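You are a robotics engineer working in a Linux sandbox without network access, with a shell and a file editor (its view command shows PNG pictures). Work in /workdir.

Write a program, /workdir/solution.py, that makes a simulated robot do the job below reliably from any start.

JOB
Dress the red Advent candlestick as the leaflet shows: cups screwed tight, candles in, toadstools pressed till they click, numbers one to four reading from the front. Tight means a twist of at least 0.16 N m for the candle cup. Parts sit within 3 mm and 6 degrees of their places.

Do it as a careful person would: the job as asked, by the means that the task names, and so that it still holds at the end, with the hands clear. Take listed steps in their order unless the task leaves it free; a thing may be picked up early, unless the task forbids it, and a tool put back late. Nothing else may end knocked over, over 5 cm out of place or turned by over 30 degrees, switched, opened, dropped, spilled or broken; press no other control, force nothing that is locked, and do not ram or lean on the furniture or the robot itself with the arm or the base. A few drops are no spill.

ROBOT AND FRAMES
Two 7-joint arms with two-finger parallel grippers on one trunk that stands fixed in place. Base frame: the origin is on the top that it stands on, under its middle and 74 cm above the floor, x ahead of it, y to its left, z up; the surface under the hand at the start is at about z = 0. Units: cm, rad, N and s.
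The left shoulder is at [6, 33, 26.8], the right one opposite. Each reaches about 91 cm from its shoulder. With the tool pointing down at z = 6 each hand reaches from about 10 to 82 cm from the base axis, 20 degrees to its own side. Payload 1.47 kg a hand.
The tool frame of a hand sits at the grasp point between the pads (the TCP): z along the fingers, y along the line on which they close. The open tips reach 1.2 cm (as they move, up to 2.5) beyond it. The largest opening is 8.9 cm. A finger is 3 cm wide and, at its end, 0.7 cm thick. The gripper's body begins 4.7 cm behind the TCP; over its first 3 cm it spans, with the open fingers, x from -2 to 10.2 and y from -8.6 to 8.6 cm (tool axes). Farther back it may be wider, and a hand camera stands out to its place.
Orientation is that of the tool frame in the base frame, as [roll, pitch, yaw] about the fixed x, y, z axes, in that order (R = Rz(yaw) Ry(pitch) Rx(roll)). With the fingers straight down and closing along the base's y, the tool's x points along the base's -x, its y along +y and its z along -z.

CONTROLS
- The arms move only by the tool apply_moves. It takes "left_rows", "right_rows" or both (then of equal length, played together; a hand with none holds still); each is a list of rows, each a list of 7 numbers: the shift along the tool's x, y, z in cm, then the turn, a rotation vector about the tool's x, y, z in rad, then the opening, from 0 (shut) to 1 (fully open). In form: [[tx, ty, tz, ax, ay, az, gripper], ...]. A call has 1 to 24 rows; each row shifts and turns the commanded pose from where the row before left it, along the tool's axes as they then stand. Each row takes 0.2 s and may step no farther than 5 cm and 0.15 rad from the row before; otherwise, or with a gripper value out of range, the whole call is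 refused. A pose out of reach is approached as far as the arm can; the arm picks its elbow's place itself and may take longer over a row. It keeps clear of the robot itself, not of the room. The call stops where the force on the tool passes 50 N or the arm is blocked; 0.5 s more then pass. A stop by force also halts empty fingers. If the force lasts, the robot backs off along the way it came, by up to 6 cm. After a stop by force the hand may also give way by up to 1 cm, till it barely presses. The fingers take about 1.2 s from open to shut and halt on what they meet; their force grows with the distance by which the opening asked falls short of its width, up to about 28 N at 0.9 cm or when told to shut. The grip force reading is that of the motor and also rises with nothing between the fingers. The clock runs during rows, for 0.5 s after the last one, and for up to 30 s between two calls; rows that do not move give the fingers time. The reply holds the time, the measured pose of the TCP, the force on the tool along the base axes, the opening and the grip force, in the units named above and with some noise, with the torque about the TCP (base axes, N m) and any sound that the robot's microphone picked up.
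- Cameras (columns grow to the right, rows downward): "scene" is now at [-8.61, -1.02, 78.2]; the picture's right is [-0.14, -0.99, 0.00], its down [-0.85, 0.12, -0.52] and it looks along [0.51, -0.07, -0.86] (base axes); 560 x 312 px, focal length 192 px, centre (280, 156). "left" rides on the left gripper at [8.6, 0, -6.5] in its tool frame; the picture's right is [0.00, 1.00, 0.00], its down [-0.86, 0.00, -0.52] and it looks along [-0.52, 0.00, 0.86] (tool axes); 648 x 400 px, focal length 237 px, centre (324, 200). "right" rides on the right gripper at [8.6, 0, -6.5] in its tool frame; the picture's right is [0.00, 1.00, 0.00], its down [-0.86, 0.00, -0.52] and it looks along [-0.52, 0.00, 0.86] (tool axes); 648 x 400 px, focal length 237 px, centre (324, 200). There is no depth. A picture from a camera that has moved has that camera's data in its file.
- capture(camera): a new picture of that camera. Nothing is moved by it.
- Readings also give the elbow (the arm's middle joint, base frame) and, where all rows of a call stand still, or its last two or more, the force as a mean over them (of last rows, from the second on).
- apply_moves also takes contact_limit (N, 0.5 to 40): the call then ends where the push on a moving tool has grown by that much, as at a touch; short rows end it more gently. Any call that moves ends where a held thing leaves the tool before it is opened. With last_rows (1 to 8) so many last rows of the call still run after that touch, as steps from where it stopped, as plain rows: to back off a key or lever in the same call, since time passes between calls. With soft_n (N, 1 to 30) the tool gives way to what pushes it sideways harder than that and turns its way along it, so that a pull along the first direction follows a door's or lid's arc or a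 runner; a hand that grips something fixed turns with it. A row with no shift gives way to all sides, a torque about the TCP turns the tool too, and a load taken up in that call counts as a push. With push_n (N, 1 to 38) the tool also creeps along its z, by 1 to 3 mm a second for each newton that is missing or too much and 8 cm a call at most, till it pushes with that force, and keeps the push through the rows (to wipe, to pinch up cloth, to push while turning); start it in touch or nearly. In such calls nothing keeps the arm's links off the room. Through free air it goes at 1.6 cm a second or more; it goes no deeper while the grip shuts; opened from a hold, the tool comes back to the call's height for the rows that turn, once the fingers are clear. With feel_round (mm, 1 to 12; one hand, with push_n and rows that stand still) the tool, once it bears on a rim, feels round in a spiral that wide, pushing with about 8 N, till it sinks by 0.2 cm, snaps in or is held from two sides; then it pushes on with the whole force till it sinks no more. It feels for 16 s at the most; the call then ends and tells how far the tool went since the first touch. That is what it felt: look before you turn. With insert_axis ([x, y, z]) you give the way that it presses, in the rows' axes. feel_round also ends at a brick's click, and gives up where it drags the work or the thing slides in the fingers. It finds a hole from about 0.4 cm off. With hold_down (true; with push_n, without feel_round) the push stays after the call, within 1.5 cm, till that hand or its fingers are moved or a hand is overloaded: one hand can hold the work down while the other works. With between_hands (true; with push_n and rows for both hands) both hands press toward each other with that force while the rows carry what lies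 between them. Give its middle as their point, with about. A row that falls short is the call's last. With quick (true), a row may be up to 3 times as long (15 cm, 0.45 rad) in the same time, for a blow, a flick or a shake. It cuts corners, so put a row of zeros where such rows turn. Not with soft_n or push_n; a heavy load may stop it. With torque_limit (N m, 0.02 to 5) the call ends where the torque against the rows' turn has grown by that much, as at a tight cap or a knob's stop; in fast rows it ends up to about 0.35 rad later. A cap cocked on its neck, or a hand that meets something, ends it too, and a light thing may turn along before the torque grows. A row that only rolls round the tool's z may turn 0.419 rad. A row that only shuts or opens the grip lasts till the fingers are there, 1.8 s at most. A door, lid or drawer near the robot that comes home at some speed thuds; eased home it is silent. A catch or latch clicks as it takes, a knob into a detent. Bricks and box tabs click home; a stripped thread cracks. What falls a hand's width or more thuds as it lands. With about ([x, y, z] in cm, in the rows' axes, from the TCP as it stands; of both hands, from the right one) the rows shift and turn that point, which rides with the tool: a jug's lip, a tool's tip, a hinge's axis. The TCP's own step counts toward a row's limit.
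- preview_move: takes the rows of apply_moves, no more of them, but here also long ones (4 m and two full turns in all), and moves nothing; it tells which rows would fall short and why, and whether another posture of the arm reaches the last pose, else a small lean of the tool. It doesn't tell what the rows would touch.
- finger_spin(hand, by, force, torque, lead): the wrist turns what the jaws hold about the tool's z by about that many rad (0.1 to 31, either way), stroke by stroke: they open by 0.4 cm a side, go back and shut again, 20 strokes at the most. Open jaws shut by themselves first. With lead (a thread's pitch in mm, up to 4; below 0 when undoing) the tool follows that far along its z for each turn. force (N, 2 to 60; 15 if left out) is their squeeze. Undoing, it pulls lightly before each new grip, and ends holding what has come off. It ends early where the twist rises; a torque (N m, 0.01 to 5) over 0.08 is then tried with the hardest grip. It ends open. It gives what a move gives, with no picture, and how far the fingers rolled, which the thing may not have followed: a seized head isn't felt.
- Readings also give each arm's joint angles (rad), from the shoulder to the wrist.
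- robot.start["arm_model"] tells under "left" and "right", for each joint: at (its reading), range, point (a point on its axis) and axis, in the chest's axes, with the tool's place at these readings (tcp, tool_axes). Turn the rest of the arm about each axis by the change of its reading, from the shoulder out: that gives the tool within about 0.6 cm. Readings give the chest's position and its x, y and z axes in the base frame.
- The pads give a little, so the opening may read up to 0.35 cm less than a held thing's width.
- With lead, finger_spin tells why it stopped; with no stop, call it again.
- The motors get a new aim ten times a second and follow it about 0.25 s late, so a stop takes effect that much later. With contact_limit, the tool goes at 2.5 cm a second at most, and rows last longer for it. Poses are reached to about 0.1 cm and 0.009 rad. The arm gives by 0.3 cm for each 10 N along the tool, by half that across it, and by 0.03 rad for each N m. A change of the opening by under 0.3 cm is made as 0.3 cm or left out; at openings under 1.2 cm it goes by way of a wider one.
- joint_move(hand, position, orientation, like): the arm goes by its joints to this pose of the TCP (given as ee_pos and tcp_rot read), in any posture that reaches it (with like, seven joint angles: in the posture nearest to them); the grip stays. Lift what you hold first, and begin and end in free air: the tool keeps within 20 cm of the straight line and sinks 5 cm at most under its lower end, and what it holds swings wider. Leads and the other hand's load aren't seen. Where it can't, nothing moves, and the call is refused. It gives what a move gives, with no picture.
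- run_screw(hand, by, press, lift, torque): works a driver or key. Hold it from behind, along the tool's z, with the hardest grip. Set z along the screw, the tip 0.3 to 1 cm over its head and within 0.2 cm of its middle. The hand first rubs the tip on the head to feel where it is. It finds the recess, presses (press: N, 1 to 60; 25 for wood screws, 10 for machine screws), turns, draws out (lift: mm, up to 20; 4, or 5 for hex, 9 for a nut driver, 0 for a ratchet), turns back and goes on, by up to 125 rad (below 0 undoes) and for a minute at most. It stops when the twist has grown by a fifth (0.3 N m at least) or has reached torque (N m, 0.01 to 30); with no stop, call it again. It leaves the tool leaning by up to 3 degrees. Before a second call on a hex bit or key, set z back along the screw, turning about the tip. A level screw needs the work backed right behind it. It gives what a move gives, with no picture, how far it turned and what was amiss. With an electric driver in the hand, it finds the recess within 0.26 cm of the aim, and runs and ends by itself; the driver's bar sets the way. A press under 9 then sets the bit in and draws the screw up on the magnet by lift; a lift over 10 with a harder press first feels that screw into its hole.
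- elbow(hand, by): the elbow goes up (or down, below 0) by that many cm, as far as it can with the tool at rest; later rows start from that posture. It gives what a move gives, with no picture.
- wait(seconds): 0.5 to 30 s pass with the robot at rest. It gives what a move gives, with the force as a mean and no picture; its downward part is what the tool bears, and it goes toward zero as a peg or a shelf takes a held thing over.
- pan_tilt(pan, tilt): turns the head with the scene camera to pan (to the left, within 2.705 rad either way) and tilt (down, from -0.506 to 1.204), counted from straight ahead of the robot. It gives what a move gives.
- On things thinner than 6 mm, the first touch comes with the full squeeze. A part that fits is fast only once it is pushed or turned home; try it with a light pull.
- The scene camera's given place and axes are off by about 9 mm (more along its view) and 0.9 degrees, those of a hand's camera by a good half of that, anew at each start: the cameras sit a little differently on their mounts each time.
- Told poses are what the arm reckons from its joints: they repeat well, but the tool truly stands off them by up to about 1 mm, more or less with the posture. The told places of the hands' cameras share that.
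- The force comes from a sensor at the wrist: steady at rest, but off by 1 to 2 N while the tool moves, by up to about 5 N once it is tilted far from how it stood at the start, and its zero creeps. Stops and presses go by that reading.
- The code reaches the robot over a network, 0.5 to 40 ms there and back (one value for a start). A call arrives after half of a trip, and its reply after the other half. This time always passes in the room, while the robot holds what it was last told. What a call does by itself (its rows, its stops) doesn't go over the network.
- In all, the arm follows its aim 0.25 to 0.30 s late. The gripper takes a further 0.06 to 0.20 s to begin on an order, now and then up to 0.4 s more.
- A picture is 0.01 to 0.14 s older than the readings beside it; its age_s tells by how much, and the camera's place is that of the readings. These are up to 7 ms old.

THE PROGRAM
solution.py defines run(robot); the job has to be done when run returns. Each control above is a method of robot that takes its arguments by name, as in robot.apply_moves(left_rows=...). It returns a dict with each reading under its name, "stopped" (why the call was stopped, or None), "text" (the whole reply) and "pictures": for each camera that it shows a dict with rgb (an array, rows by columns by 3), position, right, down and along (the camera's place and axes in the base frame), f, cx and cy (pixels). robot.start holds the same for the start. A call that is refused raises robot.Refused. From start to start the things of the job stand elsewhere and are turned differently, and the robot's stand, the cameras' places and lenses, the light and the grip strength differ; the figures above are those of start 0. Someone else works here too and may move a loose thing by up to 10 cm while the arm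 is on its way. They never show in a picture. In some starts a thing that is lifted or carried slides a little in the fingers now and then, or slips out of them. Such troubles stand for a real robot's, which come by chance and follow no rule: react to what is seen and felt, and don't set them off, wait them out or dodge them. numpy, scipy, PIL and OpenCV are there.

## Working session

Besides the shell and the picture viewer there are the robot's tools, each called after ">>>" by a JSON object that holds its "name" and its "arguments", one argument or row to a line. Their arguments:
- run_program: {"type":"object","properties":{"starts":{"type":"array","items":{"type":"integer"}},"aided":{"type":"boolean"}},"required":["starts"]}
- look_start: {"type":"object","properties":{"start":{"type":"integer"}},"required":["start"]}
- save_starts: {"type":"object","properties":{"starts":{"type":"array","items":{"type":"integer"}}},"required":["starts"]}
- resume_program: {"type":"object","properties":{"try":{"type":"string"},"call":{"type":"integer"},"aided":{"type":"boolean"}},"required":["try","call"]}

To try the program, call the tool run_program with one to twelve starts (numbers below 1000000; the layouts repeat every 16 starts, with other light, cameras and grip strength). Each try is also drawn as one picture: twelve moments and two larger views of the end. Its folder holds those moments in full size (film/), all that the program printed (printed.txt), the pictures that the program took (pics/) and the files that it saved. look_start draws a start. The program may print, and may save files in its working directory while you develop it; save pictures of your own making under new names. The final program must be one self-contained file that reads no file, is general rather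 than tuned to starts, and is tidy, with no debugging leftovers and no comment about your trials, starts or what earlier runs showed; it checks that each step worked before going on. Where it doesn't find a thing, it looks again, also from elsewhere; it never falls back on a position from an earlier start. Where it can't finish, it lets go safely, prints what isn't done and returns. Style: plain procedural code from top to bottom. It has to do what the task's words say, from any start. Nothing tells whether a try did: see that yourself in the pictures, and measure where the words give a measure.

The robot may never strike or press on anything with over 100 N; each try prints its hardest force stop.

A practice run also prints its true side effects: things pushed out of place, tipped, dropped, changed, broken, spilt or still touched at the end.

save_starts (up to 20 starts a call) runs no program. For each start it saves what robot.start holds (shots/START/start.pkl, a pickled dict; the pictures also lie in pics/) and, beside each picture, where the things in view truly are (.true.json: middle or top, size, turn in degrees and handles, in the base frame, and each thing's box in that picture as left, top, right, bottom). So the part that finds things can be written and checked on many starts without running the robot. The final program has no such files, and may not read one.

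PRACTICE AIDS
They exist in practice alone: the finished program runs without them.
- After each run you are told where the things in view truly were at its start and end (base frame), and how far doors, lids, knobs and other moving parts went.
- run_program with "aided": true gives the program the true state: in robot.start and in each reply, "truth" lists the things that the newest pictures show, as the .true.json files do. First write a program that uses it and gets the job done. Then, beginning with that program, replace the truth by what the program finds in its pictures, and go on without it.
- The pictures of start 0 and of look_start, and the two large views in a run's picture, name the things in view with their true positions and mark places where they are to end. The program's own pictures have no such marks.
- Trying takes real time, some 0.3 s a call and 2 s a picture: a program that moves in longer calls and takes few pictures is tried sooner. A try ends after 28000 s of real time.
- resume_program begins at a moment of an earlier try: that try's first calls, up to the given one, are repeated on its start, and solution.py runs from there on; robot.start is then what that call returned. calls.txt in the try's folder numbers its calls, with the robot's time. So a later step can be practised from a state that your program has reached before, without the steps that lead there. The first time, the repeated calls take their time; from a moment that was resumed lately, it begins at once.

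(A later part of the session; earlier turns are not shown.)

```bash
cd /workdir && sed -n 900,1290p solution.py
```

```text
# ---------------------------------------------------------------- looking

def look(name):
    order("wait", seconds=0.5)
    view = view_of(order("capture", camera=name)["pictures"][name], name)
    if name not in SIDE:
        return view
    return without(view, carry(tool(name), box_corners(hand_boxes(reading(name, "opening"))[4:])))


def look_from(hand, target, heading, distance, lean=0.0, opening=FULL_OPENING):
    """A picture of the target with the camera looking along about this heading; None if the arm can't get there."""
    boxes, points, goals = hand_boxes(opening), obstacles(), []
    for turn in (0, 0.3, -0.3, 0.6, -0.6):
        for away in (distance, distance + 4, distance + 8):
            pose = tool_pose(target, heading + turn, lean) @ frame(away * np.array([0.517, 0, -0.856]) - [8.6, 0, -6.5])
            if abs(wrist_angle(hand, pose)) < 2.6 and clearance(hand, pose, boxes, points) > 1.8:
                goals.append(pose)
                break
    return None if go(hand, goals, opening=opening) is None else look(hand)


def look_around(hand, targets, distance, leans):
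    """Pictures of the targets in turn, from sides that go once round the wrist's range."""
    stops = list(zip(targets, leans, np.radians(np.linspace(65, 295, len(targets)))))
    if reading(hand, "joint angles")[6] > 0:
        stops.reverse()
    views = [look_from(hand, target, azimuth(hand, frame(target)) + SIDE[hand] * angle, distance, lean)
             for target, lean, angle in stops]
    return [view for view in views if view is not None]


def look_from_above(pan):
    """Finds the trough and the board roughly, from the head, with the hands out of the way."""
    for hand in set(SIDE) - state["parked"]:
        park(hand)
    order("pan_tilt", pan=pan, tilt=1.1)
    view = look("scene")
    state["trough"] = trough_in(view)
    state["board"] = board_in(view, state["trough"])


def find_trough(hand):
    """Measures the trough's pose, and the hand's camera with it. The board's place is corrected alike."""
    for distance, pan in ((24, 0.3), (28, -0.3), (32, 0.0)):
        targets = carry(state["trough"], [[-6, 0, 0], [6, 0, 0], [-6, 0, 0], [6, 0, 0]])
        views = look_around(hand, targets, distance, (-0.3, 0.0, -0.3, -0.1))
        trough = calibrate(hand, views, state["trough"]) if views else None
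        if trough is not None:
            state.update(trough=trough, board=shifted(state["board"], (trough - state["trough"])[:3, 3] * [1, 1, 0]))
            return
        look_from_above(pan)
    raise RuntimeError(f"the {hand} camera does not make out the trough")


def trough_round(view, socket, reach, degrees):
    """The trough's pose, with the socket within reach of where it was and turned about it by one of the degrees."""
    poses = [socket_pose(socket, 0, angle) @ frame(-np.append(socket, 0)) for angle in np.radians(degrees)]
    pose = best_shift("trough", poses, [view], grid(reach, 0.3), 2.5)
    for spread, reaches in (([0.5, 0.5, 0.3, 0.03, 0.03, 0.03], (6, 4, 3, 2)),
                            ([0.1, 0.1, 0.1, 0.01, 0.01, 0.01], (1.5, 1.5))):
        pose = refine("trough", pose, [view], spread, reaches, pose @ frame([*socket, 0]))
    return pose


def track_trough(view, socket, *hiding):
    """Brings the trough's pose up to date, as it may shift, turn or rock. Tells whether the picture shows it."""
    view = without(view, [bulk(part["kind"], part["pose"]) for part in [*placed_parts(), *hiding]])
    poses = [trough_round(view, socket, 0, [0]), trough_round(view, socket, 0.9, range(-4, 5, 2))]
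    scores = [match("trough", pose, [view], 0.12) for pose in poses]
    if max(scores) < 0.7:
        poses.append(trough_round(view, socket, 11, range(-30, 31, 3)))
        scores.append(match("trough", poses[-1], [view], 0.25))
    if max(scores) > 0.55:
        state["trough"] = poses[np.argmax(scores)]
    return max(scores) > 0.55


def survey(hand, place):
    centre = np.append(place[:2], ground(place))
    return {"views": look_around(hand, [centre + 2 * UP] * 4, 27, [-0.15] * 4), "centre": centre}


def hands_for(place):
    """Both hands, the nearer one first."""
    return ("left", "right") if place[1] > state["board"][1, 3] else ("right", "left")


def level_cameras():
    """Takes out the height error that a sagging trough leaves in the cameras: the cups stand on the board."""
    cups = [part["pose"] for part in state["loose"] if part["kind"] == "cup" and upright(part["pose"])]
    error = np.median([cup[2, 3] - BOARD_TOP for cup in cups] or [0])
    for hand in SIDE:
        state["mount"][hand][:3, 3] += error * np.array([0, -0.52, 0.86])
    for thing in state["loose"] + state["holders"]:
        thing["pose"] = raised(thing["pose"], -error)
    state["trough"] = raised(state["trough"], -error)


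def take_stock():
    """Finds the trough, the board and all the parts on it."""
    look_from_above(0.0)
    surveys = []
    for hand in SIDE:
        find_trough(hand)
        surveys.append(survey(hand, carry(state["board"], [-1, 29 * SIDE[hand], 0])))
    surveys = [each for each in surveys if each["views"]]
    find_holders(surveys)
    find_parts(surveys)
    level_cameras()
    state["holders"] += [{"kind": HOLDERS[part["kind"]], "pose": frame([*part["pose"][:2, 3], BOARD_TOP])}
                         for part in state["loose"] if part["kind"] in HOLDERS and upright(part["pose"])]


def search(kind, near):
    """Looks for the missing parts: round this place first, then all over the board and the table before it."""
    places = [near] + [carry(state["board"], [x, y, 0]) for x in (0, -15) for y in (0, 29, -29)]
    for lenience in (0.0, 0.08):
        for place in places:
            for hand in hands_for(place):
                if kind not in missing():
                    return
                seen = survey(hand, place)
                if len(seen["views"]) > 1:
                    find_parts([seen], lenience)
                    break


# ---------------------------------------------------------------- choosing a grasp

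def upright_grasps(kind, pose):
    spec = PARTS[kind]
    place = carry(pose, (spec["tips"] + fingertip(spec["width"])) * UP)
    headings = bearing(pose[:3, 0]) + np.radians(np.arange(0, 360, 180 if kind in NUMBERS else 15))
    return [{"pose": tool_pose(place, heading), "width": spec["width"], "detour": 0} for heading in headings]


def on_edge(kind, pose):
    return kind in NUMBERS and abs(pose[2, 0]) > 0.6


def leaning_grasps(kind, pose):
    """Take a lying part with the fingers leaning toward its lower end, so that it can be stood up.
    A sign is taken by the ends of its bar, or by its faces if it lies on its edge."""
    height, girth, depth, tilt = PARTS[kind]["waist"], PARTS[kind]["girth"], 1.1, tilt_of(pose)
    leans = min(tilt, np.pi / 4) + np.radians([0, 10, -10])
    if kind in NUMBERS:
        height, girth, depth = (4.4, PARTS[kind]["width"], depth) if on_edge(kind, pose) else (height, girth, 0.5)
        leans = tilt - np.radians([30, 35, 25])
    waist = carry(pose, height * UP)
    corner = np.append(waist[:2], max(waist[2] - depth, ground(waist) + 0.15))
    poses = [tool_pose(corner, heading_of(pose), -lean) @ frame([1.5 if lean > 0.6 else 1, 0, -fingertip(girth)])
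             for lean in leans]
    return [{"pose": each, "width": girth, "detour": 0} for each in poses]


def pinch(kind, pose, share, turn, aside=0.0):
    """Takes a lying part from straight above at a share of its length, only to lay it somewhere else."""
    place = carry(pose, share * PARTS[kind]["length"] * UP)
    grasp = tool_pose(np.append(place[:2], max(place[2] - 0.7, ground(place) + 0.15)), heading_of(pose) + turn)
    x, y, z = carry(inverse(grasp) @ pose, surface(kind)).T
    between = np.append(y[(abs(x - aside) < 1.5) & (z < 0.2)], 0)
    near, far = between.min(), between.max()
    grasp = grasp @ frame([aside, (near + far) / 2, -fingertip(min(far - near, 8))])
    askew = abs(aside) + abs(np.sin(2 * turn))
    return {"pose": grasp, "width": far - near, "detour": 3 + 1.4 * askew + (far - near > 5.2)}


def grasps(kind, pose):
    """The ways to take a part. One with a detour only serves to move it, and is the less welcome the longer that is."""
    if upright(pose):
        low = upright_grasps(kind, pose)
        return low + [{**grasp, "pose": raised(grasp["pose"], 1.4), "detour": 4} for grasp in low if kind in NUMBERS]
    shares = (-0.08, 0.29, 0.5, 0.7) if kind in NUMBERS else (0.29, 0.5, 0.7)
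    pinches = [(share, turn) for share in shares for turn in (0, np.pi)]
    if PARTS[kind]["length"] < 7:
        asides = np.array([0, -1, 1]) * (1.3 if kind in NUMBERS else 1)
        pinches += [(0.5, turn, aside) for aside in asides for turn in np.radians([90, -90, 60, -60, 120, -120])]
    alike = [pose @ frame(turn=angle * UP) for angle in np.radians(np.arange(0, 360 if on_its_head(pose) else 1, 30))]
    leaning = [grasp for each in alike for grasp in leaning_grasps(kind, each)]
    return leaning + [pinch(kind, pose, *each) for each in pinches]


def drags(part):
    """The ways to set the shut fingers on a part that lies hemmed in, and to draw it where there is most room."""
    centre = middle(part["kind"], part["pose"])
    around = centre + grid(9, 0.6)
    points = np.r_[obstacles(part), around[ground(around) > ground(centre) + 0.5]] - centre
    way = np.append(max(circle(0, 0, 3.5), key=lambda way: np.linalg.norm(points[:, :2] - way, axis=1).min()), 0)
    return [{"pose": tool_pose(centre + 0.15 * way + fingertip(0) * UP, heading), "width": 0, "detour": 7.5, "way": way}
            for heading in np.radians(np.arange(0, 360, 30)) if not upright(part["pose"])]


def halfway(kind, pose, grasp):
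    """The attitude in which this grasp leaves the part on the board, or None if it goes straight to its socket.
    A sign on its edge is tipped to fall flat, and a fallen one is stood up; what is upside down is laid on its side.
    A fallen candle is first laid in the open, where its ends can be told apart."""
    if grasp["detour"] or kind == "candle" and pose[2, 2] < 0.5 and not state["laid_down"]:
        return frame(turn=0.4 * on_edge(kind, pose) * unit(pose[:3, 2] * [1, 1, 0])) @ pose
    if kind in NUMBERS and not upright(pose):
        return np.eye(4)
    return frame(turn=(1.66 - tilt_of(pose)) * grasp["pose"][:3, 1]) @ pose if upside_down(pose) else None


def placings(hand, socket, load, points):
    """The poses of the tool that set its load in the socket, each after its ease, the easiest first."""
    angles = np.radians(np.arange(0, 1 if load["kind"] in NUMBERS else 360, 15))
    poses = [socket_pose(socket, PARTS[load["kind"]]["rest"], angle) @ inverse(load["pose"]) for angle in angles]
    return sorted(((ease(hand, pose, load["width"] + 1.2, points), pose) for pose in poses), key=lambda pair: -pair[0])


def ranked_grasps(hand, part, socket):
    """The grasps that leave room for the hand both here and at the socket, the best first."""
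    kind, points, found = part["kind"], obstacles(part), grasps(part["kind"], part["pose"]) + drags(part)
    for index, grasp in enumerate(found):
        score = ease(hand, grasp["pose"], 0 if "way" in grasp else grasp["width"] + 1.2, points) - grasp["detour"]
        if (kind in NUMBERS or not upright(part["pose"])) and halfway(kind, part["pose"], grasp) is None:
            load = dict(kind=kind, pose=inverse(grasp["pose"]) @ part["pose"], width=grasp["width"])
            score = min(score, placings(hand, socket, load, points)[0][0]) + 0.1 * score
        failures = sum(abs(grasp["pose"] - pose).max() < 0.4 for pose in state["failed_grasps"])
        grasp.update(index=index, score=score - 4 * failures)
    return sorted((grasp for grasp in found if grasp["score"] > NO_ROOM), key=lambda grasp: -grasp["score"])


def easiest_part(kind, socket):
    """The part of this kind to take next. One that lies on the trough goes first, as it may be in the way."""
    def merit(part):
        place = middle(kind, part["pose"])
        found = ranked_grasps(hands_for(place)[0], part, socket)
        bonus = 3 * upright(part["pose"]) + 12 * over("trough", TROUGH_HALF, place)
        return (found[0]["score"] if found else NO_ROOM) + bonus - 0.05 * np.linalg.norm(place - state["trough"][:3, 3])

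    parts = [part for part in state["loose"] if part["kind"] == kind]
    if not parts:
        raise RuntimeError(f"no {kind} is to be found")
    return max(parts, key=merit)


# ---------------------------------------------------------------- picking up and putting down

def approach(part, socket):
    """Brings a hand over the part. Returns the hand and its grasp, or two None."""
    for hand in sorted(hands_for(part["pose"][:3, 3]), key=lambda hand: state["out_of_reach"].count((hand, socket))):
        found = ranked_grasps(hand, part, socket)
        opening = min(FULL_OPENING, 3 + max((grasp["width"] for grasp in found), default=0))
        goal = go(hand, [grasp["pose"] for grasp in found], 5, opening)
        if goal is not None:
            return hand, next(grasp for grasp in found if grasp["pose"] is goal)
    return None, None


def still_there(hand, part):
    """Whether a close look shows the part where it was seen. Its pose is then measured anew."""
    kind, view = part["kind"], look(hand)
    now = fitted(kind, part["pose"], [view], 0.2)
    if now["match"] < 0.25 or np.linalg.norm(middle(kind, now["pose"]) - middle(kind, part["pose"])) > 0.5:
        state["refuted"].append(part)
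        return False
    part["pose"] = fitted(kind, part["pose"], part["views"] + [view], 0)["pose"]
    return True


def drag(hand, grasp):
    set_fingers(hand, 0)
    move(hand, grasp["pose"], 0.2, contact_limit=3)
    hold_still(hand, push_n=3)
    move(hand, shifted(state["aim"][hand], grasp["way"]), 0.3, push_n=3)
    rise(hand, 5)
    state["failed_grasps"].append(grasp["pose"])


def pick(hand, part, grasp):
    """Takes the part and lifts it. Tells whether the fingers hold it."""
    kind, pose, width = part["kind"], part["pose"], grasp["width"]
    goal = grasps(kind, pose)[grasp["index"]]["pose"]
    set_fingers(hand, width + (2 if ease(hand, goal, width + 2, obstacles()) > 0 else 1.2))
    settle_at(hand, raised(goal, 5))
    if not move(hand, goal, 0.3, contact_limit=4)["stopped"] and settle_at(hand, goal):
        held = inverse(tool(hand)) @ pose
        set_fingers(hand, 0)
        hold_still(hand)
        if abs(reading(hand, "opening") - width + 0.1) < (0.4 * width if grasp["detour"] else 0.5):
            held[1, 3] *= grasp["detour"] > 0
            state["load"] = dict(hand=hand, kind=kind, pose=held, width=reading(hand, "opening"), origin=pose)
            move(hand, raised(state["aim"][hand], 3), 0.5)
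            if holding(hand):
                return True
    state["failed_grasps"].append(goal)
    let_go(hand, width + 1.2)
    park(hand)
    return False


def let_go(hand, opening):
    set_fingers(hand, min(opening, FULL_OPENING))
    state["load"] = None
    move(hand, raised(state["aim"][hand], 5), 0.7)


def put_down(hand, poses):
    """Sets the load down in the first of these poses that is in reach, or else right under the hand."""
    load = state["load"]
    if holding(hand):
        go(hand, [pose @ inverse(load["pose"]) for pose in poses], 3)
    if holding(hand):
        lowest_end = bulk(load["kind"], tool(hand) @ load["pose"])[:, 2].min()
        move(hand, raised(state["aim"][hand], -lowest_end), 0.2, contact_limit=3)
        state["laid_down"].append({"kind": load["kind"], "pose": tool(hand) @ load["pose"]})
    let_go(hand, load["width"] + 1.2)


def free_places(hand, attitude):
    """Poses on the board in which the load rests in the open in this attitude and is easy to take, the best first."""
    load, points, places = state["load"], obstacles(), []
    spots = carry(state["board"], lattice(np.arange(-10, 8.1, 2), np.arange(-10, 36.1, 2) * SIDE[hand], [0]))
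    room = np.linalg.norm(spots[:, None, :2] - points[:, :2], axis=2).min(1)
    centre = np.append(middle(load["kind"], attitude)[:2], bulk(load["kind"], attitude)[:, 2].min())
    for _ in range(10):
        spot = spots[room.argmax()]
        room[np.linalg.norm(spots - spot, axis=1) < 5] = 0
        for turn in np.radians(np.arange(0, 360, 30)):
            pose = frame(spot, turn * UP) @ frame(-centre) @ attitude
            grasp = (upright_grasps if upright(pose) else leaning_grasps)(load["kind"], pose)[1]
            score = ease(hand, grasp["pose"], grasp["width"] + 3, points)
            score += ease(hand, pose @ inverse(load["pose"]), load["width"] + 1.2, points)
            apart = np.linalg.norm(bulk(load["kind"], pose)[::4, None, :2] - points[::3, :2], axis=2).min()
            as_before = sum(abs(pose - other["pose"]).max() < 0.5 for other in state["laid_down"])
            places.append((score + min(apart, 4) - as_before, pose, grasp["pose"]))
    places.sort(key=lambda place: -place[0])
    handy = []
    for score, pose, grasp in places:
        if len(handy) < 4 and score > places[0][0] - 3 and reachable(hand, route(hand, raised(grasp, 5)) + [grasp]):
            handy.append(pose)
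    return handy + [pose for _, pose, _ in places]


# ---------------------------------------------------------------- setting a part in its socket

def track_load(hand, view):
    """Sees how far a cup or a toadstool has slid between the fingers."""
    load, here = state["load"], tool(hand)
    pose = best_shift(load["kind"], [here @ load["pose"]], [view], np.outer(np.arange(-2.2, 0.31, 0.1), UP))
    spread = [0.01, 0.03, 0.3, 0.003, 0.005, 0] if load["pose"][2, 2] < -0.98 else [0.1, 0.03, 0.1, 0.01, 0.005, 0.01]
    pose = refine(load["kind"], pose, [view], spread, (4, 3, 2, 1.5), here)
    if match(load["kind"], pose, [view]) > 0.3:
        load["pose"] = inverse(here) @ pose


def depth_of_load(hand, seat):
    """How far below the mouth of the socket at this seat the load's lower end has come."""
    return PARTS[state["load"]["kind"]]["mouth"] - (inverse(seat) @ tool(hand) @ state["load"]["pose"])[2, 3]


def lower(hand, seat, start, step):
    """Lowers the load over the seat, from start above the mouth, until it bears. Returns its depth."""
    load, spec = state["load"], PARTS[state["load"]["kind"]]
    angle = 0 if load["kind"] in NUMBERS else bearing((inverse(seat) @ tool(hand) @ load["pose"])[:3, 0])
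    top, bottom = (seat @ frame(height * UP, angle * UP) @ inverse(load["pose"])
                   for height in (spec["mouth"] + start, spec["rest"] - 0.5))
    settle_at(hand, top)
    if holding(hand):
        move(hand, bottom, step, contact_limit=3)
    return depth_of_load(hand, seat)


def feel_for(hand, seat, start):
    """Touches down beside the socket to gauge the load's length, then round the socket until the load sinks in."""
    load = state["load"]
    load["pose"] = load["pose"] @ frame(lower(hand, seat @ frame([0, -0.85, 0]), start, 0.1) * UP)
    heading = tool_angles(inverse(seat) @ tool(hand))[0]
    offsets = sorted(lattice(range(-3, 4), range(-2, 3), [0]), key=lambda offset: np.hypot(offset[0], 2.1 * offset[1]))
    for offset in carry(frame(turn=heading * UP), 0.12 * np.array(offsets[:21])):
        if not holding(hand):
            break
        rise(hand, 0.4)
        if lower(hand, seat @ frame(offset), 0.4, 0.1) > 0.08:
            onward = shifted(state["aim"][hand], -2.6 * seat[:3, 2])
            move(hand, onward, 0.12, contact_limit=9 if load["kind"] == "toadstool" else 4)
            if depth_of_load(hand, seat) > 0.35:
                return True
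    return False


def set_in(hand, seat, start):
    """Lowers the load straight into its socket, or else feels for that. Tells whether it went in."""
    if state["load"]["kind"] != "toadstool":
        if lower(hand, seat, start, 0.17) > 0.5:
            return holding(hand)
        rise(hand, start)
    return holding(hand) and feel_for(hand, seat, start) and holding(hand)
```

```bash
cd /workdir && sed -n 1290,1510p solution.py
```

```text
def press(hand, depth):
    """Pushes square to the trough until it clicks or the hand has gone this deep: harder and harder, at last with a
    wiggle. The arm gives aslant under the load, so it is steered back to its line and away from any side force."""
    start, up, unloaded = tool(hand), state["trough"][:3, 2], np.array(reading(hand, "contact_force"))
    aim, aside, wiggle = state["aim"][hand], np.zeros(2), [*circle(0, 0, 0.45, 10)] * 2 + [np.zeros(2)] * 5
    for _ in range(50):
        force, sunk = reading(hand, "contact_force") - unloaded, (start - tool(hand))[:3, 3] @ up
        if state["clicked"] or sunk > depth or not wiggle:
            break
        spare = HARDEST_PRESS - np.linalg.norm(force)
        if spare < 5:
            aside = wiggle.pop()
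        miss = inverse(tool(hand)) @ shifted(start, state["trough"][:3, :3] @ [*aside, -sunk])
        step = 0.012 * (force - up * (force @ up)) - up * min(0.015 * spare, 0.12)
        onward = shifted(aim @ frame(0.5 * miss[:3, 3], 0.5 * turn_of(miss)), step)
        reply = order("apply_moves", **{hand + "_rows": rows_through(aim, [onward], state["opening"][hand])})
        aim = tool(hand) if reply["stopped"] else onward
    state["aim"][hand] = aim
    move(hand, tool(hand), 0.4)


def insert(hand, socket):
    """Carries the load to the socket and sets it in. Tells whether it went in; the fingers stay shut."""
    load = state["load"]
    kind, spec = load["kind"], PARTS[load["kind"]]
    state["clicked"] = False
    for attempt in range(3):
        goals = [pose for score, pose in placings(hand, socket, load, obstacles()) if score > NO_ROOM]
        above = spec["mouth"] - spec["rest"] + (2 if kind == "toadstool" else 2.6) + attempt
        if go(hand, goals[3 * attempt:] + goals[:3 * attempt], above) is None:
            state["out_of_reach"] += [(hand, socket)] * holding(hand)
            return False
        view = look(hand)
        if holding(hand) and track_trough(view, socket, {"kind": kind, "pose": tool(hand) @ load["pose"]}):
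            seat, in_sight = socket_pose(socket, 0), kind in ("cup", "toadstool")
            if in_sight:
                track_load(hand, view)
            if set_in(hand, seat, 0.9 if in_sight else 2.2):
                if kind == "toadstool":
                    press(hand, 1.6 - depth_of_load(hand, seat))
                return holding(hand)
        if not holding(hand):
            break
        rise(hand, 3)
    return False


def stands_in(kind, socket, views):
    heights = np.outer(np.arange(-0.3, 0.91, 0.15), UP)
    pose = best_shift(kind, [socket_pose(socket, PARTS[kind]["rest"])], views, heights, 1.0)
    return fitted(kind, pose, views, 0)["match"] > 0.3


def sits(hand, kind, socket):
    """Whether the part is seen to stand in its socket, from where the hand is or else from all round."""
    view, pose = look(hand), socket_pose(socket, PARTS[kind]["rest"])
    track_trough(view, socket, {"kind": kind, "pose": pose})
    if stands_in(kind, socket, [view]) or state["clicked"]:
        return True
    state["placed"].append((kind, socket))
    views = survey(hand, pose[:3, 3])["views"]
    state["placed"].pop()
    return stands_in(kind, socket, views + [view])


# ---------------------------------------------------------------- making a part fast

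def stand_over(hand, socket, height, opening, turns):
    """Goes to stand square over a socket, with room to turn by these angles. Returns the pose 3 cm lower."""
    points = obstacles()
    poses = [socket_pose(socket, height, angle) @ FINGERS_DOWN for angle in np.radians(np.arange(0, 360, 15))]
    poses.sort(key=lambda pose: -min(ease(hand, pose @ frame(turn=turn * UP), opening, points) for turn in turns))
    goal = go(hand, poses, 3, opening)
    if goal is None:
        raise RuntimeError("a socket is out of reach")
    settle_at(hand, goal @ frame(-3 * UP))
    return goal


def spin(hand, by, torque):
    """Turns the cup on by this angle at most. Tells whether the twist has risen to the torque."""
    reply = order("finger_spin", hand=hand, by=by, force=20, torque=torque, lead=1.0)
    state["aim"][hand] = tool(hand)
    return "rose to the torque" in reply["text"]


def screw_tight(hand, socket):
    """Runs the cup down to its seat, then tightens it by a short turn, which can't swing the light trough far."""
    spec = PARTS["cup"]
    height = spec["rest"] + spec["tips"] + fingertip(spec["width"])
    goal = stand_over(hand, socket, height, spec["width"] + 1.6, np.linspace(0, 2.4, 9))
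    if move(hand, goal, 0.3, contact_limit=4)["stopped"]:
        rise(hand, 4)
        return False
    settle_at(hand, goal)
    set_fingers(hand, 0)
    hold_still(hand, push_n=3)
    tight = any(spin(hand, 31, SEATED) for _ in range(3)) and spin(hand, 0.7, TIGHT)
    let_go(hand, spec["width"] + 2)
    return tight


def press_home(hand, socket):
    """Unless the toadstool has clicked already, presses on its cap with the shut fingers."""
    if not state["clicked"]:
        spec = PARTS["toadstool"]
        goal = stand_over(hand, socket, spec["home"] + spec["length"] + fingertip(0) + 1, 0, [0])
        move(hand, goal @ frame(1.2 * UP), 0.17, contact_limit=3)
        press(hand, 1.35)
        rise(hand, 4)
    return state["clicked"]


# ---------------------------------------------------------------- the job

def footing():
    """How far within the board's near edge the weight of the dressed trough will bear."""
    return BOARD_HALF[0] + carry(inverse(state["board"]) @ state["trough"], [0, 1, 0])[0]


def steady_trough():
    """Pushes a trough that would tip over the board's edge a little further on, by the middle of its long side."""
    slant, wanted = state["board"][:3, 0] @ state["trough"][:3, 1], min(2.5, footing() + 3.5)
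    others = [point for thing in state["holders"] + state["loose"] for point in bulk(thing["kind"], thing["pose"])]
    for hand in hands_for(state["trough"][:3, 3]):
        way, inward = wanted - footing(), np.sign(slant) * state["trough"][:3, 1]
        in_the_way = over("trough", TROUGH_HALF + 0.5, np.reshape(others, (-1, 3)) - way * inward).any()
        if way < 2 or abs(slant) < 0.7 or in_the_way:
            return
        beside = socket_pose((0, -7.3 * np.sign(slant)), fingertip(5) - 1.8)
        goal = go(hand, [beside @ frame(turn=angle * UP) @ FINGERS_DOWN for angle in np.radians([90, -90])], 4, 5)
        if goal is None:
            continue
        if not move(hand, goal, 0.3, contact_limit=3)["stopped"]:
            move(hand, shifted(goal, (way + 0.8) * inward), 0.2, contact_limit=20)
            move(hand, goal, 0.5)
        rise(hand, 12)
        if not track_trough(look(hand), (0, 0)):
            return


def bring(part, socket):
    """One try to set a part in the socket. Returns the hand if it sits there, and where to look for the part if not."""
    hand, grasp = approach(part, socket)
    state["loose"] = [other for other in state["loose"] if other is not part]
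    seen = hand is not None and still_there(hand, part)
    if seen and "way" in grasp:
        drag(hand, grasp)
    if not seen or "way" in grasp or not pick(hand, part, grasp):
        return None, middle(part["kind"], part["pose"])
    kind, origin, width = (state["load"][name] for name in ("kind", "origin", "width"))
    attitude = halfway(kind, origin, grasp)
    if attitude is not None:
        put_down(hand, free_places(hand, attitude))
    elif insert(hand, socket):
        let_go(hand, width + 1.2)
        if sits(hand, kind, socket):
            return hand, None
    else:
        put_down(hand, [origin])
    return None, tool(hand)[:3, 3]


def fit_part(kind, socket):
    near = carry(state["board"], [0, 29 if kind in ("cup", "candle") else -29, 0])
    state["laid_down"] = []
    for _ in range(12):
        search(kind, near)
        hand, near = bring(easiest_part(kind, socket), socket)
        if hand is not None:
            fasten = {"cup": screw_tight, "toadstool": press_home}.get(kind)
            if fasten is not None and not any(fasten(hand, socket) for _ in range(4)):
                break
            state["placed"].append((kind, socket))
            return
    raise RuntimeError(f"the {kind} does not go home")


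def inspect():
    """Looks the trough over from all round. A sign or a candle that is not seen in it no longer counts as placed."""
    targets = carry(state["trough"], [[-6, 0, 4], [6, 0, 4], [-6, 0, 4], [6, 0, 4]])
    views = look_around(hands_for(state["trough"][:3, 3])[0], targets, 29, [-0.1] * 4)
    for kind, socket in JOBS:
        if views and kind in (*NUMBERS, "candle"):
            pose = socket_pose(socket, PARTS[kind]["home"])
            if all(fitted(kind, pose, [view], 0.4)["match"] < 0.2 for view in views):
                state["placed"].remove((kind, socket))


def run(robot):
    not_yet_seen = frame([100, 0, 0])
    state.update(robot=robot, reading=robot.start, mount={name: np.eye(4) for name in (*SIDE, "scene")}, parked=set(),
                 load=None, loose=[], refuted=[], holders=[], placed=[], out_of_reach=[], failed_grasps=[],
                 laid_down=[], clicked=False, board=not_yet_seen, trough=not_yet_seen)
    state.update(aim={hand: tool(hand) for hand in SIDE}, opening={hand: FULL_OPENING for hand in SIDE})
    try:
        for hand in SIDE:
            park(hand)
        take_stock()
        steady_trough()
        for _ in range(2):
            for kind, socket in JOBS:
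                if (kind, socket) not in state["placed"]:
                    fit_part(kind, socket)
            inspect()
            if len(state["placed"]) == len(JOBS):
                break
    except (RuntimeError, robot.Refused) as trouble:
        print("Stopped:", trouble)
    if state["load"] is not None:
        put_down(state["load"]["hand"], [state["load"]["origin"]])
    for hand in set(SIDE) - state["parked"]:
        park(hand)
    undone = [kind for kind, socket in JOBS if (kind, socket) not in state["placed"]]
    print("Not done: " + ", ".join(undone) if undone else "The candlestick is dressed.")
```

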